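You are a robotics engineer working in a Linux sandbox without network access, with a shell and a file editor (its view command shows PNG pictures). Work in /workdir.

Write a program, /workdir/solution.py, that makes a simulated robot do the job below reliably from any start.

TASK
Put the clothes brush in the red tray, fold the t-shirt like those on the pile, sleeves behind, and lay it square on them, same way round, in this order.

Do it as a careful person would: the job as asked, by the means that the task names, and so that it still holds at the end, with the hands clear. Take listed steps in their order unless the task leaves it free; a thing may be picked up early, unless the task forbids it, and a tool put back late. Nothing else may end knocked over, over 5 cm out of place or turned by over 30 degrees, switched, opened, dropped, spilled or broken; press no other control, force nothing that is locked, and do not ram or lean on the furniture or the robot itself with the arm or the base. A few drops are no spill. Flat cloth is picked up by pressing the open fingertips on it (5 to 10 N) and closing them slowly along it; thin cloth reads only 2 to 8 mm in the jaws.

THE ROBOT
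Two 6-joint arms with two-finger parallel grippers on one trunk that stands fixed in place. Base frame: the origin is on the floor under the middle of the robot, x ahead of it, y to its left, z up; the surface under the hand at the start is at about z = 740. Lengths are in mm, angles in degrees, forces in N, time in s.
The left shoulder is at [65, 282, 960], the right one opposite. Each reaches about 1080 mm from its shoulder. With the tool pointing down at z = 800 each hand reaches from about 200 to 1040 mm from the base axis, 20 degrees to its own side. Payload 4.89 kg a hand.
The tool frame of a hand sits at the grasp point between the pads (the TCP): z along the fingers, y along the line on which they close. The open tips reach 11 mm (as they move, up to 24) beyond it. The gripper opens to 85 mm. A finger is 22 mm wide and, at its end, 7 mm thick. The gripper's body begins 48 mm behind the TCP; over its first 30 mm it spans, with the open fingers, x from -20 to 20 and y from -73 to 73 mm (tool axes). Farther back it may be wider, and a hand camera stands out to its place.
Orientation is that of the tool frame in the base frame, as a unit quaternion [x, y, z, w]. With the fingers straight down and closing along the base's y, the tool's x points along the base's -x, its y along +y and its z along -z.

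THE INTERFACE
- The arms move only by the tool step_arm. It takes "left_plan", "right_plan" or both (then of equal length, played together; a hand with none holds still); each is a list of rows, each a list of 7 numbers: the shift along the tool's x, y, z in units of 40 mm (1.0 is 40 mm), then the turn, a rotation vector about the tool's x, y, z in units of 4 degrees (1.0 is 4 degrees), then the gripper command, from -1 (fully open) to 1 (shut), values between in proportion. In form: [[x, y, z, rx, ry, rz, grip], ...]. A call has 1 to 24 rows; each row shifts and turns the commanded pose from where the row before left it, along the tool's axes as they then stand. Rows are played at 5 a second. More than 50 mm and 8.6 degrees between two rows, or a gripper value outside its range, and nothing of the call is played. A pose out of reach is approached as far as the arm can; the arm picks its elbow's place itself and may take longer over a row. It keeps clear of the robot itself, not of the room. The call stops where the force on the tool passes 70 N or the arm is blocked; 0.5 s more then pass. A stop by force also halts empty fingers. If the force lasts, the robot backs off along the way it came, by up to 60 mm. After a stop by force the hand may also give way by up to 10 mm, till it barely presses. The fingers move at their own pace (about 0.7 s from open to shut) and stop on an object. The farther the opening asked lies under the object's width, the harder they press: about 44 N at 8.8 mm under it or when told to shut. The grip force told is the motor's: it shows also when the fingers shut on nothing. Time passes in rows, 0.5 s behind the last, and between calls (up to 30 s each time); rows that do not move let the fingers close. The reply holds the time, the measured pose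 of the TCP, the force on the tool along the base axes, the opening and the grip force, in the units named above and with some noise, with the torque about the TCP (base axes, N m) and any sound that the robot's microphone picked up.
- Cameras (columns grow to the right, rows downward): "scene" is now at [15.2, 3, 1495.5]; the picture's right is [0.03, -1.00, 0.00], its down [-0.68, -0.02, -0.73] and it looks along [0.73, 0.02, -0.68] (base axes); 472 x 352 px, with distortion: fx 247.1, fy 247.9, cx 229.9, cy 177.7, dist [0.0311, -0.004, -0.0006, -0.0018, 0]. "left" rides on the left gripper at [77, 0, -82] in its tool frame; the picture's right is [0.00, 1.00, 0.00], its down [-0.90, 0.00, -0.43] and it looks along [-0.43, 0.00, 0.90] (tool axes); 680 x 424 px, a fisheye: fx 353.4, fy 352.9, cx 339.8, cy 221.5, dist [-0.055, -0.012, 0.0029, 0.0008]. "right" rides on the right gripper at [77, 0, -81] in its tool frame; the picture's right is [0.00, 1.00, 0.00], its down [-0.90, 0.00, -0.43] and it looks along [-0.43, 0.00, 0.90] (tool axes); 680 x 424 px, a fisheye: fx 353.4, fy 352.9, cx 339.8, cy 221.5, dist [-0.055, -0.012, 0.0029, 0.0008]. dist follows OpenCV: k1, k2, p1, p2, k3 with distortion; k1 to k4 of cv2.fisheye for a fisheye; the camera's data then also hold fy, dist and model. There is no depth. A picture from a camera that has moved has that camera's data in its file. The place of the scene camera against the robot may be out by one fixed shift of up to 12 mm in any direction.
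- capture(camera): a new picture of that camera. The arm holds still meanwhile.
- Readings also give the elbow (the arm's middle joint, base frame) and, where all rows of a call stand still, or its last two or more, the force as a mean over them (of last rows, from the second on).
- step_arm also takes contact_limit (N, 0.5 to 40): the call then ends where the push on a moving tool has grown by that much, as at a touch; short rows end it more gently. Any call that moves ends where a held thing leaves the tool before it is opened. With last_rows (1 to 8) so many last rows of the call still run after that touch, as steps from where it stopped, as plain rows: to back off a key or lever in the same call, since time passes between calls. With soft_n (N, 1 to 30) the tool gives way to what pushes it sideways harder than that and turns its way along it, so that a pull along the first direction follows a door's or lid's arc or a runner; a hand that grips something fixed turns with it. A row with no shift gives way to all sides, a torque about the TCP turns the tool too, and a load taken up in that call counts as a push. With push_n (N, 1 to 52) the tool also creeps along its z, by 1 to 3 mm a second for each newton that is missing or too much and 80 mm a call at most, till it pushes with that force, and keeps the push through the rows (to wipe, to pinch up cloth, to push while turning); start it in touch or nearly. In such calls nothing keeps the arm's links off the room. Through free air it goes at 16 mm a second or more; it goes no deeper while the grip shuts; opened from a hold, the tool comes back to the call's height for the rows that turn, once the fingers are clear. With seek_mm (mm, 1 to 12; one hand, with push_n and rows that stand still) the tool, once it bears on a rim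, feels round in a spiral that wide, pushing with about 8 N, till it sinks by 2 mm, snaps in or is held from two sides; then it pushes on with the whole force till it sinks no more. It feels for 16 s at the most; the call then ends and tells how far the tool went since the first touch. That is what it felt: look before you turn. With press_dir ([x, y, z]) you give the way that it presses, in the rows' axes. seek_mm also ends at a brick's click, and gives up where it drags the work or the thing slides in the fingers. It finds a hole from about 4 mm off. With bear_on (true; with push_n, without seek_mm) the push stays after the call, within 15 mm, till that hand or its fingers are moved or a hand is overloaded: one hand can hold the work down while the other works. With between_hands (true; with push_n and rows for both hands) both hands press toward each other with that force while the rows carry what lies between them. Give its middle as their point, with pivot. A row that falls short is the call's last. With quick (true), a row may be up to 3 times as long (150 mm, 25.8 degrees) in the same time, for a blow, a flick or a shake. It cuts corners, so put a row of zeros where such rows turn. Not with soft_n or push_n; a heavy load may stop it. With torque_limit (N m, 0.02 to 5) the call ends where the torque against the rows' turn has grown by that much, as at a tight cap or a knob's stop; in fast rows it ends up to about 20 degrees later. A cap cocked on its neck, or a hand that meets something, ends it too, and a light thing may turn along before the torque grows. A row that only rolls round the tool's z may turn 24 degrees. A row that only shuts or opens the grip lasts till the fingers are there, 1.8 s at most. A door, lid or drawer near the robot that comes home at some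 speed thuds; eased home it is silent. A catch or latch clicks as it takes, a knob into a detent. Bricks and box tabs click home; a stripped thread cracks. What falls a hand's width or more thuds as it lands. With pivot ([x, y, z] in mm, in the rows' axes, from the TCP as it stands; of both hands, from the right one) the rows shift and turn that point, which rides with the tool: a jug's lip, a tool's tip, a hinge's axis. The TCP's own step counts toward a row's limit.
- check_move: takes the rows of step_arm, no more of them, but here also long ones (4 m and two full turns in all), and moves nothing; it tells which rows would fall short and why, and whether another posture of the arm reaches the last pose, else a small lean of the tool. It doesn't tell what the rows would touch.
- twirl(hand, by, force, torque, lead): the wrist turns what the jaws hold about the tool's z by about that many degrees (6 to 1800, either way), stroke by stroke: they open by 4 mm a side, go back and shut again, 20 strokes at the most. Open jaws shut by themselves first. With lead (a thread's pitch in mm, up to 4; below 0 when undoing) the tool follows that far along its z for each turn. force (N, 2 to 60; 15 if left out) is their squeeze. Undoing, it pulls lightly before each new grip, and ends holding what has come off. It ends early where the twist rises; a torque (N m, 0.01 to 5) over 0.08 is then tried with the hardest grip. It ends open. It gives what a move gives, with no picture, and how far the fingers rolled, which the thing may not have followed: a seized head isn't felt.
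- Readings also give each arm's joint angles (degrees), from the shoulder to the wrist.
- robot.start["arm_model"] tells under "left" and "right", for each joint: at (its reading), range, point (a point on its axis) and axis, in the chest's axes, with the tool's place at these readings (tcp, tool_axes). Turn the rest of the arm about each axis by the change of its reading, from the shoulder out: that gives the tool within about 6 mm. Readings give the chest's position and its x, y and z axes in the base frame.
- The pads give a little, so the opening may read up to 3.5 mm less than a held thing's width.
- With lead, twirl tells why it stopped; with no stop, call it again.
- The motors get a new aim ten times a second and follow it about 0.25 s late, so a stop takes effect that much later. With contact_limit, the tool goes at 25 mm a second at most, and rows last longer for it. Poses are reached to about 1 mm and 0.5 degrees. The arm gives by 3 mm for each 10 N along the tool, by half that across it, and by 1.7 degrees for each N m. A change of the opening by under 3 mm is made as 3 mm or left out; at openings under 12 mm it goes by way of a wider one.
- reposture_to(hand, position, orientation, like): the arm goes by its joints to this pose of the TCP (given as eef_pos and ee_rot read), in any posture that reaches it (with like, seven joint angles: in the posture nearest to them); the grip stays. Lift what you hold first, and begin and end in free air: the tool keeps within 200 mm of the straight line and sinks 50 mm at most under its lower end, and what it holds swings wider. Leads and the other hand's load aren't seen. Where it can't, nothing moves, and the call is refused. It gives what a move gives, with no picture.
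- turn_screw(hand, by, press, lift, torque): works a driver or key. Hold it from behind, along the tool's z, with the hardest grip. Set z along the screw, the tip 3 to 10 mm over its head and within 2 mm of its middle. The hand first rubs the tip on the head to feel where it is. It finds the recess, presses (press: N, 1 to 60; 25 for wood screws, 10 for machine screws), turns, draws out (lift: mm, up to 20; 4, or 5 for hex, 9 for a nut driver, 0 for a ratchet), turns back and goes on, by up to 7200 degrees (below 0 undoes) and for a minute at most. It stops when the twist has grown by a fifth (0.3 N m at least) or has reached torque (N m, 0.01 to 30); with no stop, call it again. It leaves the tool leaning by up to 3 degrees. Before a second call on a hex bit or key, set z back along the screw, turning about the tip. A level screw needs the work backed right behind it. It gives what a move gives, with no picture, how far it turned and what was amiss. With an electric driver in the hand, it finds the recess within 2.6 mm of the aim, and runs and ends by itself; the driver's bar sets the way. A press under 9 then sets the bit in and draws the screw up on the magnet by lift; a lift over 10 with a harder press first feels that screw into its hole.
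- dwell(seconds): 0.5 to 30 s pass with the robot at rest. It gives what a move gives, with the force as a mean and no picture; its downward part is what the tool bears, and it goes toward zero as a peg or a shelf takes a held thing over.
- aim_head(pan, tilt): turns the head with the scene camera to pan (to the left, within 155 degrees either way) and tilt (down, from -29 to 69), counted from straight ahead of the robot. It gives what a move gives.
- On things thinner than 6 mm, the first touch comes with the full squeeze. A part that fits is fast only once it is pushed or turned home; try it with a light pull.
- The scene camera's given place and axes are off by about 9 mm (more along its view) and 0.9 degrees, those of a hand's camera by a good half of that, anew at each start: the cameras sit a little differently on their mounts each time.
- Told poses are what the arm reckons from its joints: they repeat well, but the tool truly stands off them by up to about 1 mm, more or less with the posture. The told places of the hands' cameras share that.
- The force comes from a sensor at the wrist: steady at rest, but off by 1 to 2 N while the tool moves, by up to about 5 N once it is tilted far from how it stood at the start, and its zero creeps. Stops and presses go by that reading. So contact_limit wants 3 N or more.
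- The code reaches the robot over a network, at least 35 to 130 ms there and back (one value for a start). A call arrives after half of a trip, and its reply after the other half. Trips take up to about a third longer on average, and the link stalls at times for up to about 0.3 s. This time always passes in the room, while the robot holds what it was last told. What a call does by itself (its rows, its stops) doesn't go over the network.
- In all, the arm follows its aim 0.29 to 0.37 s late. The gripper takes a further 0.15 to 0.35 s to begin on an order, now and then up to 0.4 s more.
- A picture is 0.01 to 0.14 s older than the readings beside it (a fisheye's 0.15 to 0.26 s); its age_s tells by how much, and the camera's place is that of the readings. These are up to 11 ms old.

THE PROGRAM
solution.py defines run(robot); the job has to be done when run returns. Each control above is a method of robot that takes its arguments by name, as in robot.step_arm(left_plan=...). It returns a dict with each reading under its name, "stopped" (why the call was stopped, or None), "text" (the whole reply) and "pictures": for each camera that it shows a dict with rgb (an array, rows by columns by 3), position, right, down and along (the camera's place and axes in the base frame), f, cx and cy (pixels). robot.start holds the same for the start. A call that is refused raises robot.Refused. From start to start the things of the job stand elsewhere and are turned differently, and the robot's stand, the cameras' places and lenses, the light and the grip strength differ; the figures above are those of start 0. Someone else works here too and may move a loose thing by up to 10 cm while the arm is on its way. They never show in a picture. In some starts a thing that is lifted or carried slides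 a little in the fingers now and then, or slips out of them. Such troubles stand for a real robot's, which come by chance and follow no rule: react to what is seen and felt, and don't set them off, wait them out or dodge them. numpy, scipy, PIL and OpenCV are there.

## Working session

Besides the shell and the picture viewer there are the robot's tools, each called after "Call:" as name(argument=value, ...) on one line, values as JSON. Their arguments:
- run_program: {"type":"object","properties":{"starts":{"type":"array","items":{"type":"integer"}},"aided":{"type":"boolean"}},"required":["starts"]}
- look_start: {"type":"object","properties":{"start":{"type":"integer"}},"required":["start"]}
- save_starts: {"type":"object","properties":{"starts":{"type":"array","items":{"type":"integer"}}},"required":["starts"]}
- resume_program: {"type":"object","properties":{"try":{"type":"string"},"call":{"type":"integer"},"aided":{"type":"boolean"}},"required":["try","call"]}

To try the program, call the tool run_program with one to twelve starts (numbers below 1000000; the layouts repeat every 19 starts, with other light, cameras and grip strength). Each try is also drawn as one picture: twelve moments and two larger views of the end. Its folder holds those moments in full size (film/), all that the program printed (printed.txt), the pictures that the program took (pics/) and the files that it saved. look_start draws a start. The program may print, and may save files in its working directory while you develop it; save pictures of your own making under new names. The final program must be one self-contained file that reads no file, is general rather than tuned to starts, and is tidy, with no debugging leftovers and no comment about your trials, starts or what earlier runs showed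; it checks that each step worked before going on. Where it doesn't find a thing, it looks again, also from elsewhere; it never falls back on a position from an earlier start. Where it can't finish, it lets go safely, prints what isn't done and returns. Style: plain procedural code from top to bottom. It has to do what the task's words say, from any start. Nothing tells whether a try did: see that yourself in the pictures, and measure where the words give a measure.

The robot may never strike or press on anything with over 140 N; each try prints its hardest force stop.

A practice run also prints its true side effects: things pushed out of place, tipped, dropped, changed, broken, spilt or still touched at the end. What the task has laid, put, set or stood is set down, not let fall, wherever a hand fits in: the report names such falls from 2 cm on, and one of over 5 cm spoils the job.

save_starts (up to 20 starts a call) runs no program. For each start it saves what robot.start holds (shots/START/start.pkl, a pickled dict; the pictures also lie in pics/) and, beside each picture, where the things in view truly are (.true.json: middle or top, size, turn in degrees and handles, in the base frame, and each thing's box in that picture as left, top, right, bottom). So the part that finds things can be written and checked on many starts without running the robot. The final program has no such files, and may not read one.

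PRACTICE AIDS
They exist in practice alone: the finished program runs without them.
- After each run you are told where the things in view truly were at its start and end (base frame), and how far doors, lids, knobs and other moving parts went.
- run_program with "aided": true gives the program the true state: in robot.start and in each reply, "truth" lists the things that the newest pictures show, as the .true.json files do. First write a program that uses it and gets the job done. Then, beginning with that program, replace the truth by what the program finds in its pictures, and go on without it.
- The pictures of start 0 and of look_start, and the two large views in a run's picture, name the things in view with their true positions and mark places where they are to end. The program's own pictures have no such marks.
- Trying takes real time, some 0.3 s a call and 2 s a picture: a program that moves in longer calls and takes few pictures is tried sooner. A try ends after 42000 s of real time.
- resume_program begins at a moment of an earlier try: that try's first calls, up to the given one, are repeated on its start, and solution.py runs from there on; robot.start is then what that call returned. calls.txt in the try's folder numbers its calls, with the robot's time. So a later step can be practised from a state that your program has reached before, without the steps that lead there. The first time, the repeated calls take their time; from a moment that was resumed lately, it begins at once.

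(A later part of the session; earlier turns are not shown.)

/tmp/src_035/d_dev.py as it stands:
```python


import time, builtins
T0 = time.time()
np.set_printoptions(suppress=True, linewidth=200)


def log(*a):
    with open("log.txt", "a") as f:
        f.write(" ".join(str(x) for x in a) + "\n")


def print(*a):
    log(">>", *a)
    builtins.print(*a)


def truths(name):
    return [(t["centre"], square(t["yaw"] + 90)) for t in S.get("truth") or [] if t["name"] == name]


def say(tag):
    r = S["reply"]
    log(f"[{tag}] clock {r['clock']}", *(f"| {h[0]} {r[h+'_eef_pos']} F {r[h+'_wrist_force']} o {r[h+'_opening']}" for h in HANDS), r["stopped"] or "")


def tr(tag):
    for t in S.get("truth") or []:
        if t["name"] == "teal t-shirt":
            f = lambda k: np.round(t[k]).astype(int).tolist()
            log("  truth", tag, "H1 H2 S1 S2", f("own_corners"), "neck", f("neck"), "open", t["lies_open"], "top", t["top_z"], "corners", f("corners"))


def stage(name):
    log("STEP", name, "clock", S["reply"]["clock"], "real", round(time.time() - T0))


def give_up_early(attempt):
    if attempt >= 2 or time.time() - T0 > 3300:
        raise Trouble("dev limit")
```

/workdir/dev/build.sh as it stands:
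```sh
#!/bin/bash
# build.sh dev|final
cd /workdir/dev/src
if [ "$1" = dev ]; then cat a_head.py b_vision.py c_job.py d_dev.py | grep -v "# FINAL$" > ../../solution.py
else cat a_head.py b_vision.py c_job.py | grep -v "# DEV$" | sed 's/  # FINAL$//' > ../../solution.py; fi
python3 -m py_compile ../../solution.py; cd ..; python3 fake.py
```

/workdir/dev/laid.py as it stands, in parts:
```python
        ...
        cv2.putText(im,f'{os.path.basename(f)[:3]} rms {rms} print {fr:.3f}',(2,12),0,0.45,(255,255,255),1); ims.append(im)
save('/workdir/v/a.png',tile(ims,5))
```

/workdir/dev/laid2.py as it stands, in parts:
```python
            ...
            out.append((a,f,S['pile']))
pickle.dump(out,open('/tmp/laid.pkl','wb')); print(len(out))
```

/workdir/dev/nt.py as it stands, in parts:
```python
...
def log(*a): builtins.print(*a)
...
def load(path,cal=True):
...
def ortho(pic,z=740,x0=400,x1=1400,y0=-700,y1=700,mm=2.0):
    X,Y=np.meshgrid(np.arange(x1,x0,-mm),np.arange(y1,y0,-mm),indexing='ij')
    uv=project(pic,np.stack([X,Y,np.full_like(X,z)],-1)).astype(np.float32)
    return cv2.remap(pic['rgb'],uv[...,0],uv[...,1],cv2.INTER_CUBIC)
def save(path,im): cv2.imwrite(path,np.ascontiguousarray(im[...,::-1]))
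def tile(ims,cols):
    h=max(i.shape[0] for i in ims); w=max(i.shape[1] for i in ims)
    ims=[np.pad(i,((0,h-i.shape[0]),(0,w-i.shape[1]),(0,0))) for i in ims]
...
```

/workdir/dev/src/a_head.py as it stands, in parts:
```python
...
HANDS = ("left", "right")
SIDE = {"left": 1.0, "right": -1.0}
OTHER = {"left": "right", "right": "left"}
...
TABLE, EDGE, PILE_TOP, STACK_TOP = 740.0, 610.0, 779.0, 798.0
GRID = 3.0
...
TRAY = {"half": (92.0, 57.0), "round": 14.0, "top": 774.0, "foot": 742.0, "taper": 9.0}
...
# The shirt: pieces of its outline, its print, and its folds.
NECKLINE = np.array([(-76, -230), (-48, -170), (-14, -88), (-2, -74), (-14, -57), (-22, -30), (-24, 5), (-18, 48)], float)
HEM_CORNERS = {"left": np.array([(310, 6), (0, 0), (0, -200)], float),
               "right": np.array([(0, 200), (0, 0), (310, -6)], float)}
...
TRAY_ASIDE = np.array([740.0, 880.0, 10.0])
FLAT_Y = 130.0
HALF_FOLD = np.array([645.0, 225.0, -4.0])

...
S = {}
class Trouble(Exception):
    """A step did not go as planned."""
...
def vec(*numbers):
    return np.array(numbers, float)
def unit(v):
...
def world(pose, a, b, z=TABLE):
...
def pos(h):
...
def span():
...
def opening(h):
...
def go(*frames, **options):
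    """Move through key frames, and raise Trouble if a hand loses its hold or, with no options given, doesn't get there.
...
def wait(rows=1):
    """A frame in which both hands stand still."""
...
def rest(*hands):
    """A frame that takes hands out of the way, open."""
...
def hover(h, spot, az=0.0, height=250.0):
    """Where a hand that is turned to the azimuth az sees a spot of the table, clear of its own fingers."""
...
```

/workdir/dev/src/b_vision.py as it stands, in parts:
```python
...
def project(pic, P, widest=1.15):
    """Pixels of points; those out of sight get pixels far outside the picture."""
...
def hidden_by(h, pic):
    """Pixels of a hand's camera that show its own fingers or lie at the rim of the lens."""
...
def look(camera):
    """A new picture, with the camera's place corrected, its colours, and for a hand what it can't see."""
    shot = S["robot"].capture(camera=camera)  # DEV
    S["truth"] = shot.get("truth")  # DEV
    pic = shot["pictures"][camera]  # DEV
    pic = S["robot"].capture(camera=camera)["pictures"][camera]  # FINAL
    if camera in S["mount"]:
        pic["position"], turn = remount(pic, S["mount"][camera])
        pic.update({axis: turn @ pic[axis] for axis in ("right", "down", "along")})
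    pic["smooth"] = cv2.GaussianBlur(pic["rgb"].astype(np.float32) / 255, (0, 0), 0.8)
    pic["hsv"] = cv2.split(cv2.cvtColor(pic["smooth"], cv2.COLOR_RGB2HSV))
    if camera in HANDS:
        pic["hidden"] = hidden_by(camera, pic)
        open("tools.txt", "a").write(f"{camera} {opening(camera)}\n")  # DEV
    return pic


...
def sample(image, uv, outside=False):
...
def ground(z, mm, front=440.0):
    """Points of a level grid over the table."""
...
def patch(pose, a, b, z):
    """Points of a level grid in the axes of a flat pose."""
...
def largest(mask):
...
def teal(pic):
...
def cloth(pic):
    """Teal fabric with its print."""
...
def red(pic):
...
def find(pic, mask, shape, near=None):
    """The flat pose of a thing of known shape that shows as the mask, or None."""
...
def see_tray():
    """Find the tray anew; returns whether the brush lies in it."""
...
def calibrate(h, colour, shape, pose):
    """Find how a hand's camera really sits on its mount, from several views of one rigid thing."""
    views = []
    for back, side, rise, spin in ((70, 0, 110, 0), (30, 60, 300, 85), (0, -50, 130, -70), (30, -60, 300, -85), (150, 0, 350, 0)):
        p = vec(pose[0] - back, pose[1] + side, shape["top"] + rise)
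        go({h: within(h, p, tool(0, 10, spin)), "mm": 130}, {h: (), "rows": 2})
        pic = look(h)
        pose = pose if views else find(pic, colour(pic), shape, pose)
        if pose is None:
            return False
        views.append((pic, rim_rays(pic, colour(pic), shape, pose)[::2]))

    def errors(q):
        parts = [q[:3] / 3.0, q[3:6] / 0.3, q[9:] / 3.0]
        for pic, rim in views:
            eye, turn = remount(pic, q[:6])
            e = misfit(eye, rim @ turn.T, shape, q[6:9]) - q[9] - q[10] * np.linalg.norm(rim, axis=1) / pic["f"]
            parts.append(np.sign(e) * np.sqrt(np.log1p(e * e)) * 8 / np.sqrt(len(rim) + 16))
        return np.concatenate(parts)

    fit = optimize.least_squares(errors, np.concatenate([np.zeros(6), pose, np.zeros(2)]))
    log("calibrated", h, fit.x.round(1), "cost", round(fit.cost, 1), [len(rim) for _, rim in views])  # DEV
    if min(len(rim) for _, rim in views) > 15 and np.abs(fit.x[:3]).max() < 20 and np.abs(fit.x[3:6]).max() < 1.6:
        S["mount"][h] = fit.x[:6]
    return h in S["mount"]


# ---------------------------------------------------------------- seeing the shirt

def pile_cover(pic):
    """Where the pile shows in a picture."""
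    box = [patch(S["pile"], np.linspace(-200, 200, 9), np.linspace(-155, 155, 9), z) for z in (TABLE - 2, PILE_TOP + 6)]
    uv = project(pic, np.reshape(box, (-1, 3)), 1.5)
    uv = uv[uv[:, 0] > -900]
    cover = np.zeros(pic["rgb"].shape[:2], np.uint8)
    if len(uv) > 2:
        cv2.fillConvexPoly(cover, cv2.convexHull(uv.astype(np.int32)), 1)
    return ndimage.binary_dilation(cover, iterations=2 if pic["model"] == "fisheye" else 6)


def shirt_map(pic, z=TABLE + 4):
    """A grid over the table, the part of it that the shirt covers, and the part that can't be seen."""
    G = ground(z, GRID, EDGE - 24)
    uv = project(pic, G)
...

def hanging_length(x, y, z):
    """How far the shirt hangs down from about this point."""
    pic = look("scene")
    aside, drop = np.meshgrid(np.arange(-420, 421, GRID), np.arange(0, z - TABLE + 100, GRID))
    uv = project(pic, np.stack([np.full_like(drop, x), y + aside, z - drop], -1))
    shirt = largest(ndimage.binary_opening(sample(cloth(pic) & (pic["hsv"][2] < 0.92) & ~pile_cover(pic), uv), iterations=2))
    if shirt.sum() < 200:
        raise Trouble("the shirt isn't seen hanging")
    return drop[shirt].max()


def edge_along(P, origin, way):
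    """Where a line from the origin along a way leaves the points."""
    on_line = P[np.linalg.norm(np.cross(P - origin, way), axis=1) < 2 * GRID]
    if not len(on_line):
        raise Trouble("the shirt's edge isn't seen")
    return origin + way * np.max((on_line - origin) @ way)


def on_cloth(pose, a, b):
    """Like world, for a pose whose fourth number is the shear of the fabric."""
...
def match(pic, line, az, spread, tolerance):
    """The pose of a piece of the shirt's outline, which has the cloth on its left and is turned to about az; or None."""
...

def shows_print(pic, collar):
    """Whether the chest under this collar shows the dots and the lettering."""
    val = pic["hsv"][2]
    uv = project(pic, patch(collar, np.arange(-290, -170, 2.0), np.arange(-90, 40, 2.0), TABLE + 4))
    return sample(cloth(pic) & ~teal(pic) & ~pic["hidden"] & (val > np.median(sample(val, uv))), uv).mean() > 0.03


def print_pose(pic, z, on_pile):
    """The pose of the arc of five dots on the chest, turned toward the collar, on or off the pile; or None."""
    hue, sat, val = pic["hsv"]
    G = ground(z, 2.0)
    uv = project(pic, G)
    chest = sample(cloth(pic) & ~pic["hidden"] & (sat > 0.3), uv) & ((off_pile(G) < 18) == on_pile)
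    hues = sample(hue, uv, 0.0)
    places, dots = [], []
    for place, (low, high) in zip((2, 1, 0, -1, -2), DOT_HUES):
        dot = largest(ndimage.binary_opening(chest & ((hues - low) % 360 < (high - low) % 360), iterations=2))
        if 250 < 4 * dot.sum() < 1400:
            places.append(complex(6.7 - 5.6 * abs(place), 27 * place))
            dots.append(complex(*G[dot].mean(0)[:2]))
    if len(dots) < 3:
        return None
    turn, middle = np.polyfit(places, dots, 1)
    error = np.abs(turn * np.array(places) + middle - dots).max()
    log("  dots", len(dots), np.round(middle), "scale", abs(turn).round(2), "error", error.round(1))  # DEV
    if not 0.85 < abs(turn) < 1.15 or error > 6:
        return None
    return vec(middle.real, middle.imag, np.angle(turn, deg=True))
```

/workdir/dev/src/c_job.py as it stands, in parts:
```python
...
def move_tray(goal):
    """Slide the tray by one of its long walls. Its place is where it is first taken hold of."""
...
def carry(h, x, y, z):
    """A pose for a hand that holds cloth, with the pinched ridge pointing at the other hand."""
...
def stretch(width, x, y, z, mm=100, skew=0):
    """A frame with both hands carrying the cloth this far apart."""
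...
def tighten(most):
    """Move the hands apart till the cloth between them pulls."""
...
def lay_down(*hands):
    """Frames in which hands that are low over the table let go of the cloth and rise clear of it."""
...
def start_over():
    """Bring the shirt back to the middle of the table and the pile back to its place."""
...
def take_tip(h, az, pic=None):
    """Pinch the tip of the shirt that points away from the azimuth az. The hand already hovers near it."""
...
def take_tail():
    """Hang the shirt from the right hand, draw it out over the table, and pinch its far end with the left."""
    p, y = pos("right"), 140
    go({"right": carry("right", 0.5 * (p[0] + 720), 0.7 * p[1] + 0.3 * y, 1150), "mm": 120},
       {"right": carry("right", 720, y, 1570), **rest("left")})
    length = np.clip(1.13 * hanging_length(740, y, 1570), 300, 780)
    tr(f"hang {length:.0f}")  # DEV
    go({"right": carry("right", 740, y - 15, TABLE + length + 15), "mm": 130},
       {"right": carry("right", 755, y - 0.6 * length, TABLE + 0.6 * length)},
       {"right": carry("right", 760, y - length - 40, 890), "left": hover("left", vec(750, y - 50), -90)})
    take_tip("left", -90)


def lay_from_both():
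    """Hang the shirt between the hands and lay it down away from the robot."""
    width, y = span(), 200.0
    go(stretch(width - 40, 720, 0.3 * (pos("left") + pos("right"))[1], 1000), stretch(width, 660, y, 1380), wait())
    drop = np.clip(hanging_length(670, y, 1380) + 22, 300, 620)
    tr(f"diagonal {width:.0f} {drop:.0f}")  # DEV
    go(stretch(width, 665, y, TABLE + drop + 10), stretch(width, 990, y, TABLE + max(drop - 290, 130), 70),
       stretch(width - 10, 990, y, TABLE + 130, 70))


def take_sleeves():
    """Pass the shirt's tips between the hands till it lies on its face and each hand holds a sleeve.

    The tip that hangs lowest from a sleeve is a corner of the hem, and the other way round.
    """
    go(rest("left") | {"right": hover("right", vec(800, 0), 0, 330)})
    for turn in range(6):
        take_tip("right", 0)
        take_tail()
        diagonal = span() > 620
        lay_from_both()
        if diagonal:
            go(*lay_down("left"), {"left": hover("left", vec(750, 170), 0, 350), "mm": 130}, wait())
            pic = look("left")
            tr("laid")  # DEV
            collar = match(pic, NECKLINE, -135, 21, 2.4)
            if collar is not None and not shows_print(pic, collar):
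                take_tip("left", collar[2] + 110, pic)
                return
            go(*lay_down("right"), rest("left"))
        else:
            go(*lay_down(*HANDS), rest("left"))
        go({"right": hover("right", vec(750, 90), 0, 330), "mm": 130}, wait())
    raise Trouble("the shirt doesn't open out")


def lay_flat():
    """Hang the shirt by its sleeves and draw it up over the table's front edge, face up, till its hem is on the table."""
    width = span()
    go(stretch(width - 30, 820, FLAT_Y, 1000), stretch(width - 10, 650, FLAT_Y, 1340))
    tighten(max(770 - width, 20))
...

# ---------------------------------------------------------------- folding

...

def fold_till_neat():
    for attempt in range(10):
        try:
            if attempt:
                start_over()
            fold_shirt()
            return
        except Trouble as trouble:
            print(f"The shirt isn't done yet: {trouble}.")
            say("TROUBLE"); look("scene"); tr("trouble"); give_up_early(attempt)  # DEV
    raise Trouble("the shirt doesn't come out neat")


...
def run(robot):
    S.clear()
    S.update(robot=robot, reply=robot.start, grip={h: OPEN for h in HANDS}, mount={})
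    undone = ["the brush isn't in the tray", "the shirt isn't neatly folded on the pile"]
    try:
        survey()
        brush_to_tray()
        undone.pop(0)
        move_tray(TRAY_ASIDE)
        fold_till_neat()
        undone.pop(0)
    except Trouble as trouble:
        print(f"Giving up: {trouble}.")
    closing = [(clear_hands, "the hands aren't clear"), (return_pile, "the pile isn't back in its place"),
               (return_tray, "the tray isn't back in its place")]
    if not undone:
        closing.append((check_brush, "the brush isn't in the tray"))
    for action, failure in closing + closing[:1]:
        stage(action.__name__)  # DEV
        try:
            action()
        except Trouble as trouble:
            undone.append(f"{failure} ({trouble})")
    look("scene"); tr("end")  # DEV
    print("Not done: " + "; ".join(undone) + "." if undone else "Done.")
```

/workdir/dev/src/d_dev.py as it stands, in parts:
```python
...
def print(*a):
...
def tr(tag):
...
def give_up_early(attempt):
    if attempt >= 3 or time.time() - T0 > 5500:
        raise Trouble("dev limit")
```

View /workdir/v/b.png

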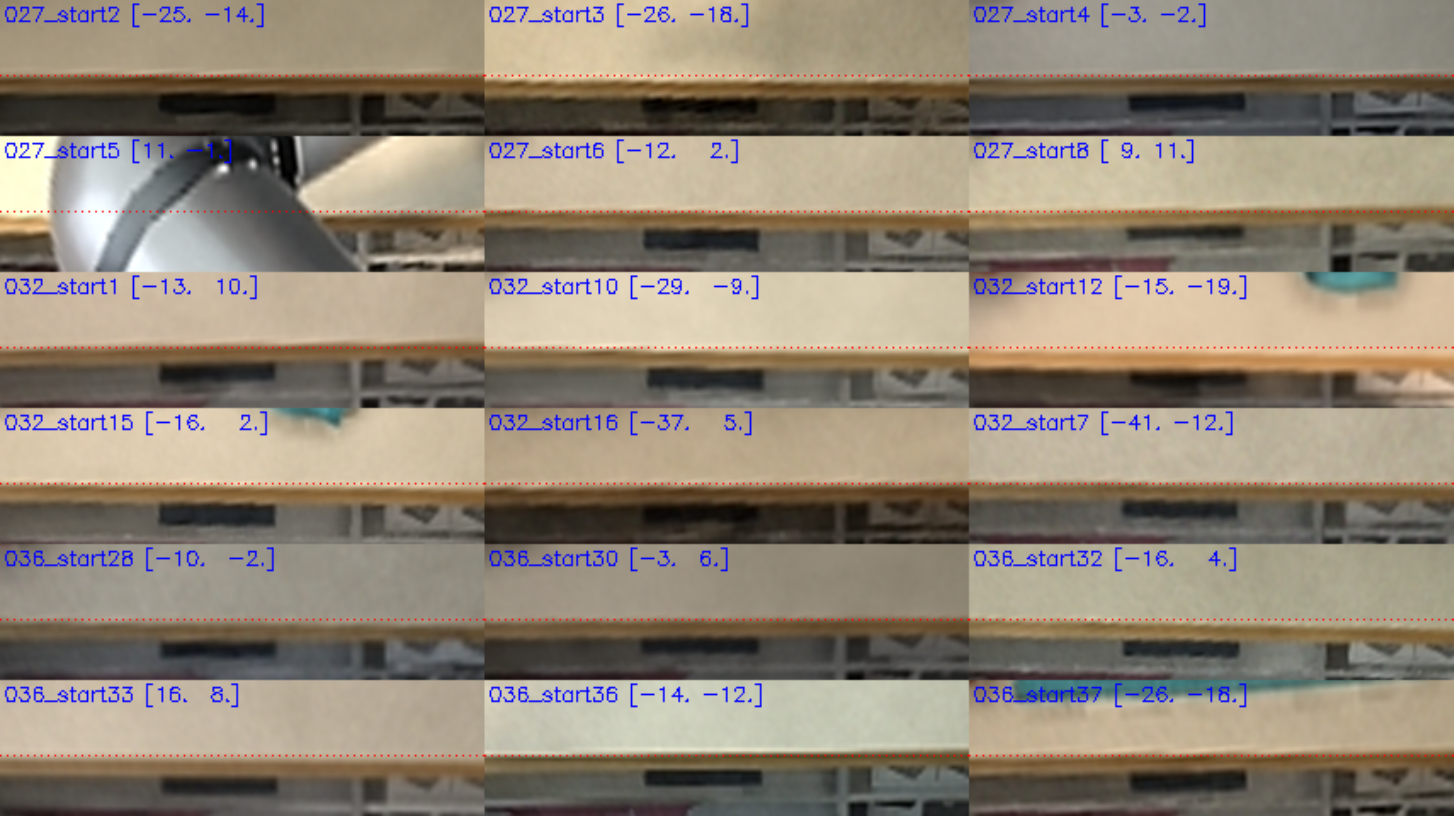

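```bash
cd /workdir/dev; cat > laid3.py <<'E'
import sys,pickle
from nt import *
import nt
R=[]
nt.log=lambda *a: R.append(a)
SLEEVE=np.array([(105,8),(0,0),(36,-165),(88,-310)],float)
def hang(pic,x,y,z):
    aside, drop = np.meshgrid(np.arange(-420, 421, GRID), np.arange(0, z - TABLE + 100, GRID))
    uv = project(pic, np.stack([np.full_like(drop, x), y + aside, z - drop], -1))
    shirt = largest(ndimage.binary_opening(sample(cloth(pic) & (pic["hsv"][2] < 0.92) & ~pile_cover(pic), uv), iterations=2))
    return aside[shirt&(drop>drop[shirt].max()-40)].mean()
def one(k):
    a,f,pile=k; S['pile']=pile
    side=hang(load(a),670,200,1380); s=1 if side>0 else -1
    pic=load(f)
    line=(SLEEVE*(1,s))[::s]
    c=match(pic,line,0,21,99); rms=R[-1][-1]
    hue,sat,val=pic['hsv']
    A,B=np.arange(190,340,2.0),s*np.arange(-350,-150,2.0)
    uv=project(pic,patch(c,A,B,TABLE+4))
    n=sample(cloth(pic)&~teal(pic)&~pic['hidden']&(val>np.median(sample(val,uv))),uv).sum()
    mm=3.4
    im=ortho(pic,744,590,1060,-240,640,mm)
    im=np.clip(im*200/np.percentile(im,85),0,255).astype(np.uint8)
    px=lambda p:(int((640-p[1])/mm),int((1060-p[0])/mm))
    cv2.polylines(im,[np.array([px(on_cloth(c,*q)) for q in line])],False,(255,0,0),1)
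    cv2.polylines(im,[np.array([px(world(c,*q)) for q in ((A[0],B[0]),(A[-1],B[0]),(A[-1],B[-1]),(A[0],B[-1]))])],True,(255,255,0),1)
    cv2.putText(im,f'{f.split("start")[1].replace("/pics/",":")[:-9]} {side:.0f} rms {rms} n {n} az {c[2]:.0f}',(2,11),0,0.4,(255,255,255),1)
    return rms,im
from multiprocessing import Pool
res=sorted(Pool(8).map(one,pickle.load(open('/tmp/laid.pkl','rb'))),key=lambda r:r[0])
save('/workdir/v/a.png',tile([r[1] for r in res[:42]],6)); save('/workdir/v/b.png',tile([r[1] for r in res[42:]],6))
E
python3 laid3.py
```

```text
(no output)
```

View /workdir/v/a.png

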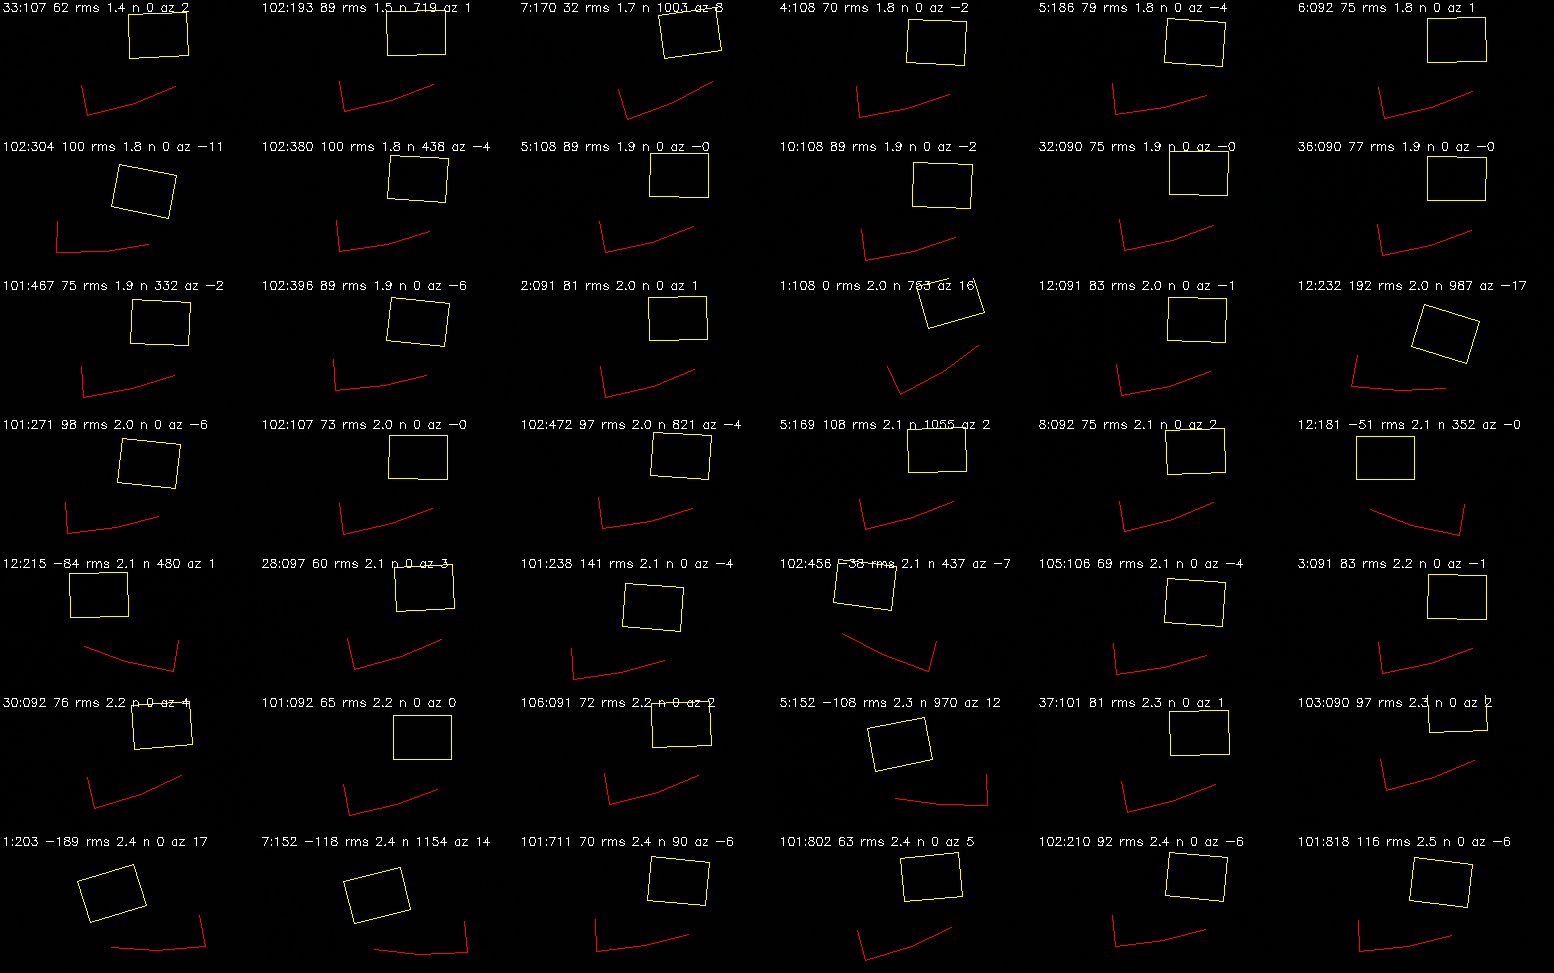

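View /workdir/v/b.png

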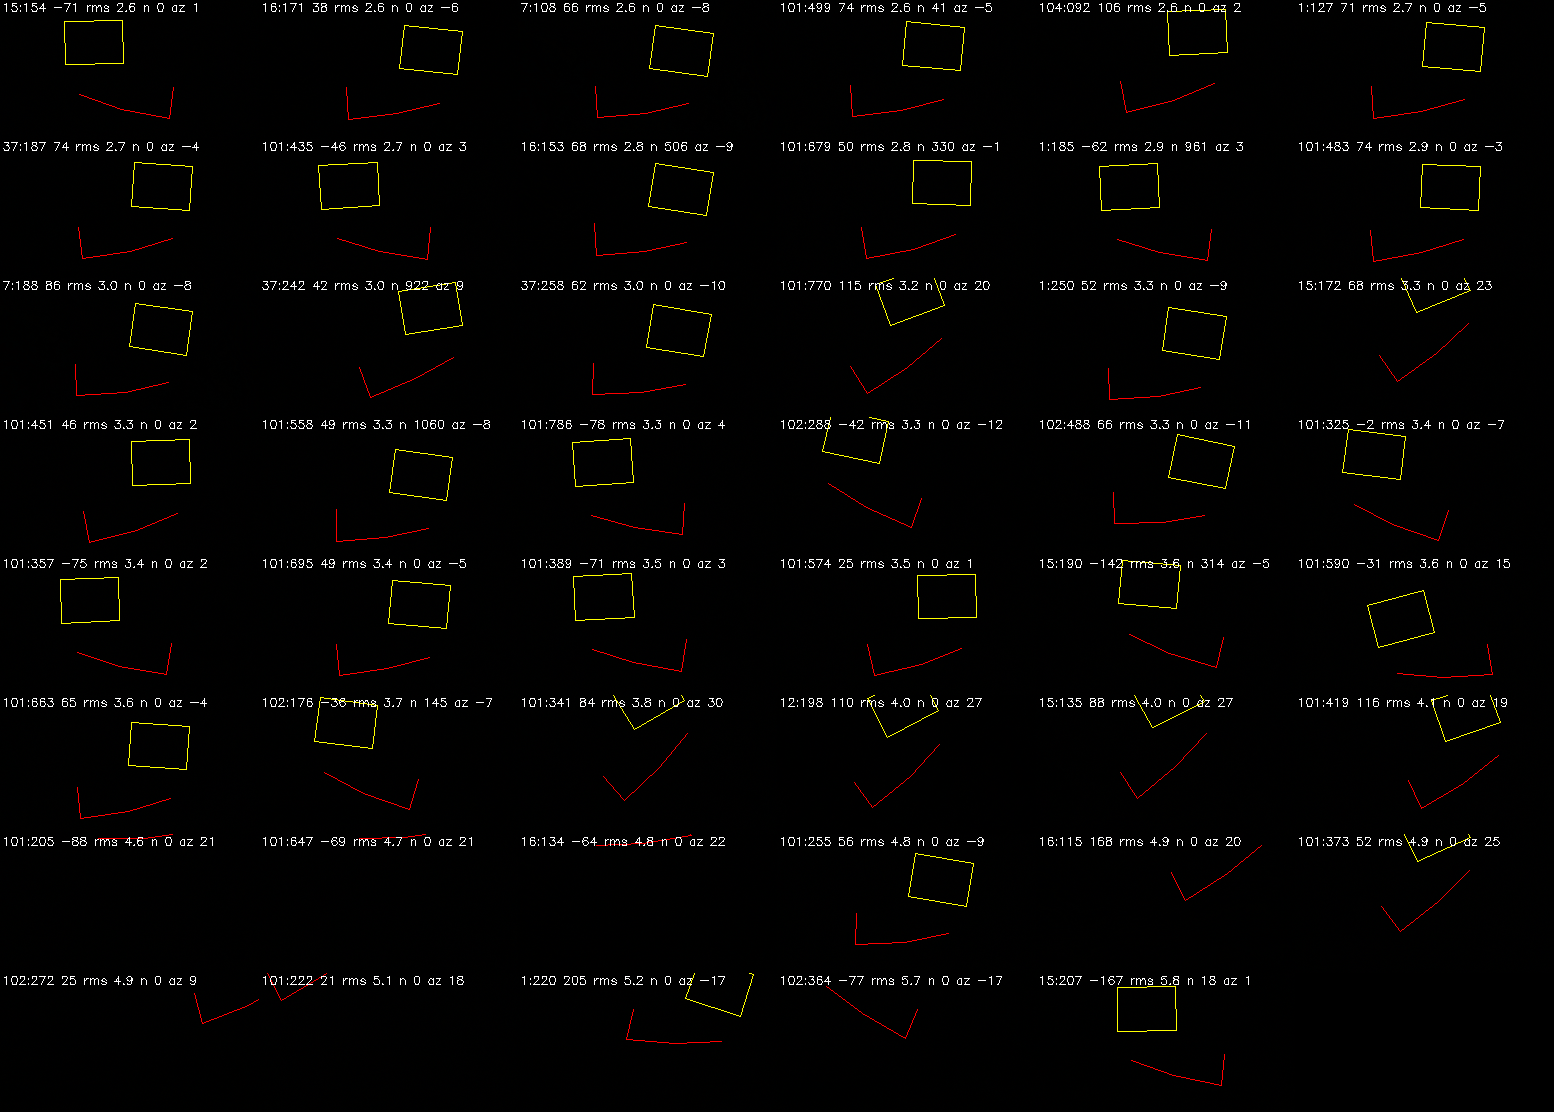

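```bash
cd /workdir/dev; sed -i 's/im\*200\/np.percentile/im*200.0\/np.percentile/; s/drop\[shirt\].max()-40/drop[shirt].max()-15/; s/^save(.*/save("\/workdir\/v\/a.png",tile([r[1] for r in res[35:]],6))/' laid3.py; python3 laid3.py
```

```text
(no output)
```

View /workdir/v/a.png

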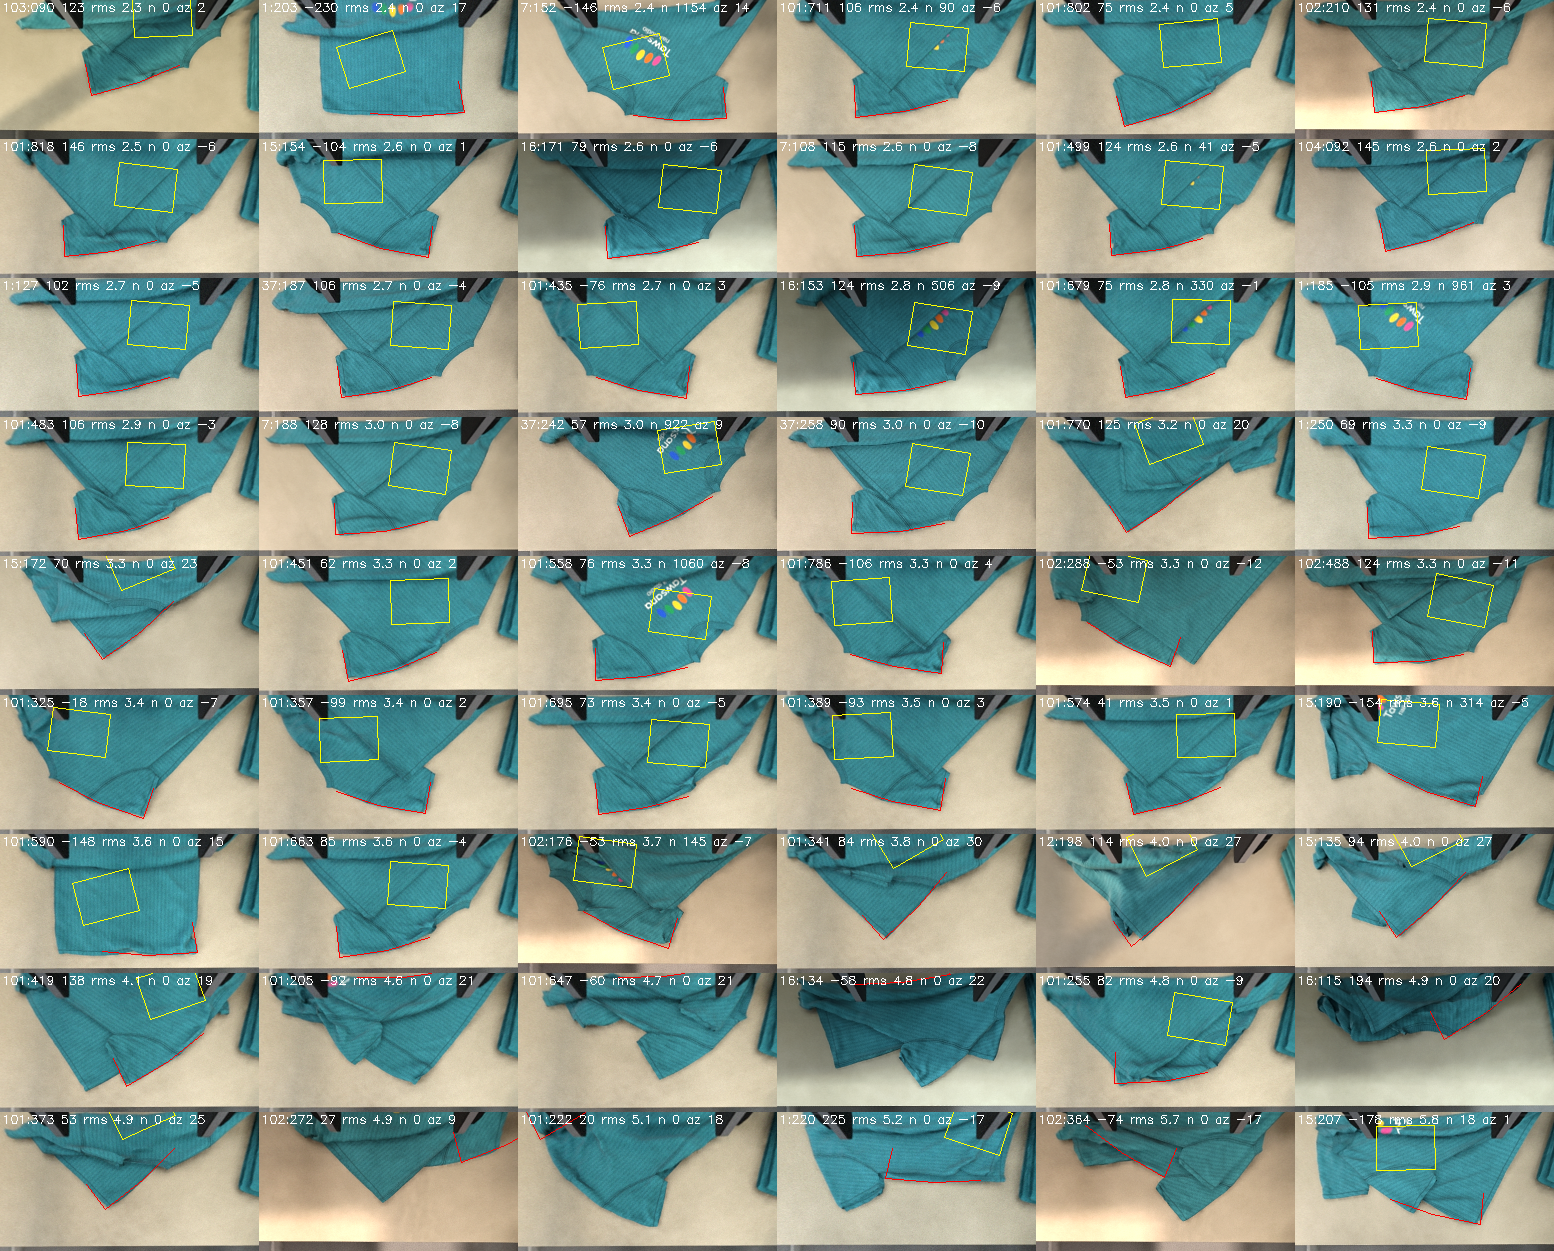

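```bash
cd /workdir/dev; cp -r src /tmp/src_037; python3 - <<'E'
def sub(p,pairs):
    s=open(p).read()
    for a,b in pairs:
        if isinstance(a,tuple):
            a=s[s.index(a[0]):s.index(a[1])]
        assert s.count(a)==1,a
        s=s.replace(a,b)
    open(p,'w').write(s)
sub('src/a_head.py',[(('NECKLINE =','HEM_CORNERS ='),'''SLEEVES = {"left": np.array([(105, 8), (0, 0), (36, -165), (88, -310)], float),
           "right": np.array([(88, 310), (36, 165), (0, 0), (105, -8)], float)}
'''),
('FLAT_Y = 130.0\n','HEM_X, FLAT_Y = 632.0, 130.0\n')])
sub('src/b_vision.py',[
('''    if camera in HANDS:
        pic["hidden"] = hidden_by(camera, pic)
        open("tools.txt", "a").write(f"{camera} {opening(camera)}\\n")  # DEV
''','''    pic["hidden"] = hidden_by(camera, pic) if camera in HANDS else np.zeros(pic["rgb"].shape[:2], bool)
    if camera in HANDS: open("tools.txt", "a").write(f"{camera} {opening(camera)}\\n")  # DEV
'''),
('''    return h in S["mount"]

''','''    return h in S["mount"]


def calibrate_scene():
    """Turn the scene camera's axes so that it sees the tray where the left hand's camera does."""
    for attempt in range(3):
        before = S["tray"]
        go(rest(*HANDS))
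        pic = look("scene")
        pose = find(pic, red(pic), TRAY, before)
        see_tray()
        if pose is not None and np.linalg.norm((S["tray"] - before)[:2]) < 8:
            seen, true = (unit(vec(*p[:2], TRAY["top"]) - pic["position"]) for p in (pose, before))
            turn = np.array([pic["right"], pic["down"], pic["along"]]) @ np.cross(seen, true)
            S["mount"]["scene"] = vec(0, 0, 0, *np.degrees(turn))
            log("calibrated scene", S["mount"]["scene"].round(2))  # DEV
            return

'''),
(('def hanging_length','def edge_along'),'''def silhouette(G):
    """The points of a grid at which the scene camera sees the shirt. Bright teal is a cap on one of the robot's joints."""
    pic = look("scene")
    fabric = cloth(pic) & (pic["hsv"][2] < 0.92) & ~pile_cover(pic)
    shirt = largest(ndimage.binary_opening(sample(fabric, project(pic, G)), iterations=2))
    if shirt.sum() < 200:
        raise Trouble("the shirt isn't seen from the head")
    return G[shirt]


def lowest_tip(x, y):
    """The lowest tip of the shirt, which hangs over about this spot."""
    ys, zs = np.meshgrid(y + np.arange(-420, 421, GRID), np.arange(TABLE - 100, 1500, GRID))
    P = silhouette(np.stack([np.full_like(ys, x), ys, zs], -1))
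    return vec(*P[P[:, 2] < P[:, 2].min() + 15, :2].mean(0), P[:, 2].min())


'''),
(('def shows_print','def print_pose'),'''def shows_print(pic, sleeve, h):
    """Whether any of the print shows beyond the sleeve that lies on this hand's side."""
    val = pic["hsv"][2]
    uv = project(pic, patch(sleeve, np.arange(190, 340, 2.0), -SIDE[h] * np.arange(150, 350, 2.0), TABLE + 4))
    return sample(cloth(pic) & ~teal(pic) & ~pic["hidden"] & (val > np.median(sample(val, uv))), uv).sum() > 12


'''),
])
sub('src/c_job.py',[
('np.clip(1.13 * hanging_length(740, y, 1570), 300, 780)','np.clip(1.13 * (1570 - lowest_tip(740, y)[2]), 300, 780)'),
(('def lay_from_both','# ---------------------------------------------------------------- folding'),'''def lay_from_both():
    """Hang the shirt between the hands and lay it down away from the robot; returns the hand nearer to its lowest tip."""
    width, y = span(), 200.0
    go(stretch(width - 40, 720, 0.3 * (pos("left") + pos("right"))[1], 1000), stretch(width, 660, y, 1380), wait())
    tip = lowest_tip(670, y)
    drop = np.clip(1402 - tip[2], 300, 620)
    tr(f"diagonal {width:.0f} {drop:.0f} {tip[1] - y:.0f}")  # DEV
    go(stretch(width, 665, y, TABLE + drop + 10), stretch(width, 990, y, TABLE + max(drop - 290, 130), 70),
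       stretch(width - 10, 990, y, TABLE + 130, 70))
    return "left" if tip[1] > y + 20 else "right"


def take_sleeves():
    """Pass the shirt's tips between the hands till it lies on its face and each hand holds a sleeve.

    The tip that hangs lowest from a sleeve is a corner of the hem, and the other way round. Between these two, the
    free sleeve hangs lowest, nearer to the hand that holds the hem.
    """
    go(rest("left") | {"right": hover("right", vec(800, 0), 0, 330)})
    for turn in range(6):
        take_tip("right", 0)
        take_tail()
        h = lay_from_both()
        if span() > 610:
            go(*lay_down(h), {h: hover(h, vec(750, 170), 0, 350), "mm": 130}, wait())
            pic = look(h)
            tr("laid " + h)  # DEV
            sleeve = match(pic, SLEEVES[h], 0, 21, 3.8)
            if sleeve is not None and abs(sleeve[2]) < 13.5 and not shows_print(pic, sleeve, h):
                take_tip(h, sleeve[2] - 25 * SIDE[h], pic)
                return
            go(*lay_down(OTHER[h]), rest("left"))
        else:
            go(*lay_down(*HANDS), rest("left"))
        go({"right": hover("right", vec(750, 90), 0, 330), "mm": 130}, wait())
    raise Trouble("the shirt doesn't open out")


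def lay_flat():
    """Hang the shirt by its sleeves and draw it up over the table's front edge, face up, till its hem is on the table."""
    width = span()
    go(stretch(width - 30, 820, FLAT_Y, 1000), stretch(width - 10, 650, FLAT_Y, 1340))
    tighten(max(770 - width, 20))
    width = span() - 10
    look("scene"); tr("sleeves")  # DEV
    if not 630 < width < 745:
        raise Trouble("the shirt doesn't hang by its sleeves")
    path = ((560, 580, 45), (555, 440, 45), (970, 190, 55), (1012, 100, 40))
    go(*[stretch(width, x, FLAT_Y, TABLE + height, mm, skew=10) for x, height, mm in path])
    for attempt in range(3):
        P = silhouette(ground(TABLE, GRID))
        short = {h: HEM_X - P[SIDE[h] * (P[:, 1] - P[:, 1].mean()) > 0, 0].min() for h in HANDS}
        tr(f"hem {short['left']:.0f} {short['right']:.0f} hands {pos('left')[0]:.0f} {pos('right')[0]:.0f}")  # DEV
        if max(short.values()) < 10:
            break
        go({**{h: carry(h, *(pos(h) + np.clip(1.1 * short[h], 0, 90) * X)) for h in HANDS}, "mm": 30})
    go(*lay_down(*HANDS))


'''),
('''        move_tray(TRAY_ASIDE)
''','''        calibrate_scene()
        move_tray(TRAY_ASIDE)
'''),
('''def fold_till_neat():
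    for attempt in range(10):''','''def fold_till_neat():
    for attempt in range(12):'''),
])
E
sed -i 's/    if d\[.model.\]==.fisheye.: d\[.hidden.\]=hidden_by(h,d)/    d["hidden"]=hidden_by(h,d) if d["model"]=="fisheye" else np.zeros(d["rgb"].shape[:2],bool)/' nt.py
cat exp.sh xr.py; cat fake.py | head -30; ./build.sh dev; sed -n '318,330p' /workdir/runs/037_start101/calls.txt; grep -n "" /workdir/runs/032_start15/calls.txt | sed -n '140,156p'; sed -n '85,112p' /workdir/runs/037_start102/calls.txt | tr '\n' ';'
```

```text
#!/bin/bash
cd /workdir/dev; ./build.sh dev >/dev/null; cat $1 >> ../solution.py; python3 -m py_compile ../solution.py; python3 fake.py

def resume(robot):
    S.update(robot=robot, reply=robot.start, grip={h: OPEN for h in HANDS},
             mount={"right": vec(1.8, -4.4, 3.1, 0.2, -0.1, -0.1), "left": vec(-0.3, -4.6, 5.2, 0.3, 0.3, 0.2)},
             pile=vec(731.3, -246.7, -5), pile_home=vec(917.5, -326.4, -4.9))
    return {"left": vec(643, 72, 740), "right": vec(879, 55, 740)}

def side_views():
    p = S["pile"]
    go({"left": (world(p, 0, 400, 1000), tool(p[2] - 90, 45), OPEN), "right": (world(p, 0, -200, 1100), tool(p[2] + 60, 30), OPEN)},
       {"left": (world(p, 0, 260, 880), tool(p[2] - 90, 50), OPEN), "right": (world(p, 0, -260, 880), tool(p[2] + 90, 50), OPEN)}, wait(2))
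    look("left"); look("right"); tr("side")
    go({h: (pos(h) + 150 * Z,) for h in HANDS})
"""Dry run of solution.py's motion code is not possible without pictures; this only checks names."""
import ast,sys,builtins
src=open('/workdir/solution.py').read(); t=ast.parse(src)
defined=set(dir(builtins))
for n in ast.walk(t):
    if isinstance(n,(ast.FunctionDef,ast.ClassDef)): defined.add(n.name)
    elif isinstance(n,ast.arg): defined.add(n.arg)
    elif isinstance(n,ast.Name) and isinstance(n.ctx,ast.Store): defined.add(n.id)
    elif isinstance(n,ast.alias): defined.add((n.asname or n.name).split('.')[0])
    elif isinstance(n,ast.ExceptHandler) and n.name: defined.add(n.name)
used={n.id for n in ast.walk(t) if isinstance(n,ast.Name) and isinstance(n.ctx,ast.Load)}
print('undefined',used-defined, 'unused',[n.name for n in t.body if isinstance(n,ast.FunctionDef) and n.name not in used and n.name!='run'])
undefined set() unused []
318 718.2 s step_arm
319 718.3 s capture
320 721.7 s step_arm
321 724.5 s step_arm
322 724.6 s capture
323 726.4 s step_arm
324 730.5 s step_arm
325 732.9 s step_arm
326 733.0 s capture
327 736.5 s step_arm
328 736.6 s capture
329 738.2 s step_arm
330 741.2 s step_arm
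140:140 273.2 s capture
141:141 277.5 s step_arm
142:142 280.6 s step_arm
143:143 280.8 s capture
144:144 283.6 s step_arm
145:145 285.7 s step_arm
146:146 285.9 s capture
147:147 289.2 s step_arm
148:148 298.1 s step_arm
149:149 302.2 s step_arm
150:150 302.4 s capture
151:151 306.8 s step_arm
152:152 306.9 s capture
153:153 309.6 s step_arm
154:154 315.6 s step_arm
155:155 318.5 s step_arm
156:156 318.6 s capture
85 154.2 s step_arm;86 157.1 s step_arm;87 157.2 s capture;88 159.6 s step_arm;89 167.7 s step_arm;90 170.9 s step_arm;91 175.0 s step_arm;92 179.8 s step_arm;93 182.4 s step_arm;94 185.4 s step_arm;95 185.4 s capture;96 185.7 s capture;97 188.7 s step_arm;98 196.7 s step_arm;99 198.9 s step_arm;100 200.8 s step_arm;101 206.4 s step_arm;102 208.1 s step_arm;103 211.4 s step_arm;104 211.5 s capture;105 212.9 s step_arm;106 216.1 s step_arm;107 219.3 s step_arm;108 221.2 s step_arm;109 221.3 s capture;110 222.9 s step_arm;111 224.6 s step_arm;112 232.3 s step_arm;
```

```bash
cd /workdir/dev; cat > x4.py <<'E'

real_fold_till_neat = fold_till_neat


def fold_till_neat():
    go(rest("left") | {"right": hover("right", vec(800, 0), 0, 330)})
    look("right")
    if [t for t in S["truth"] if t["name"] == "teal t-shirt"][0]["centre"][0] > 870:
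        try:
            take_tip("right", 0)
            take_tail()
            lay_from_both()
            go(*lay_down(*HANDS), rest("left"))
            go({"right": hover("right", vec(750, 90), 0, 330), "mm": 130}, wait())
            take_tip("right", 0)
            h = "right"
            go({h: carry(h, 700, 200, 1150)}, {h: carry(h, 680, 100, 1570)}, {h: (), "rows": 3}, {h: carry(h, 700, 100, 1480)}, {h: carry(h, 1000, 60, 1100)}, {h: carry(h, 1020, 40, 860)})
            go(*lay_down(h), rest(h))
        except Trouble as t:
            print("prelude:", t)
            start_over()
    real_fold_till_neat()
E
sed -i 's/attempt >= 3 or time.time() - T0 > 5500/attempt >= 2 or time.time() - T0 > 3800/' src/d_dev.py; ./exp.sh x4.py
```

```text
undefined set() unused []
```

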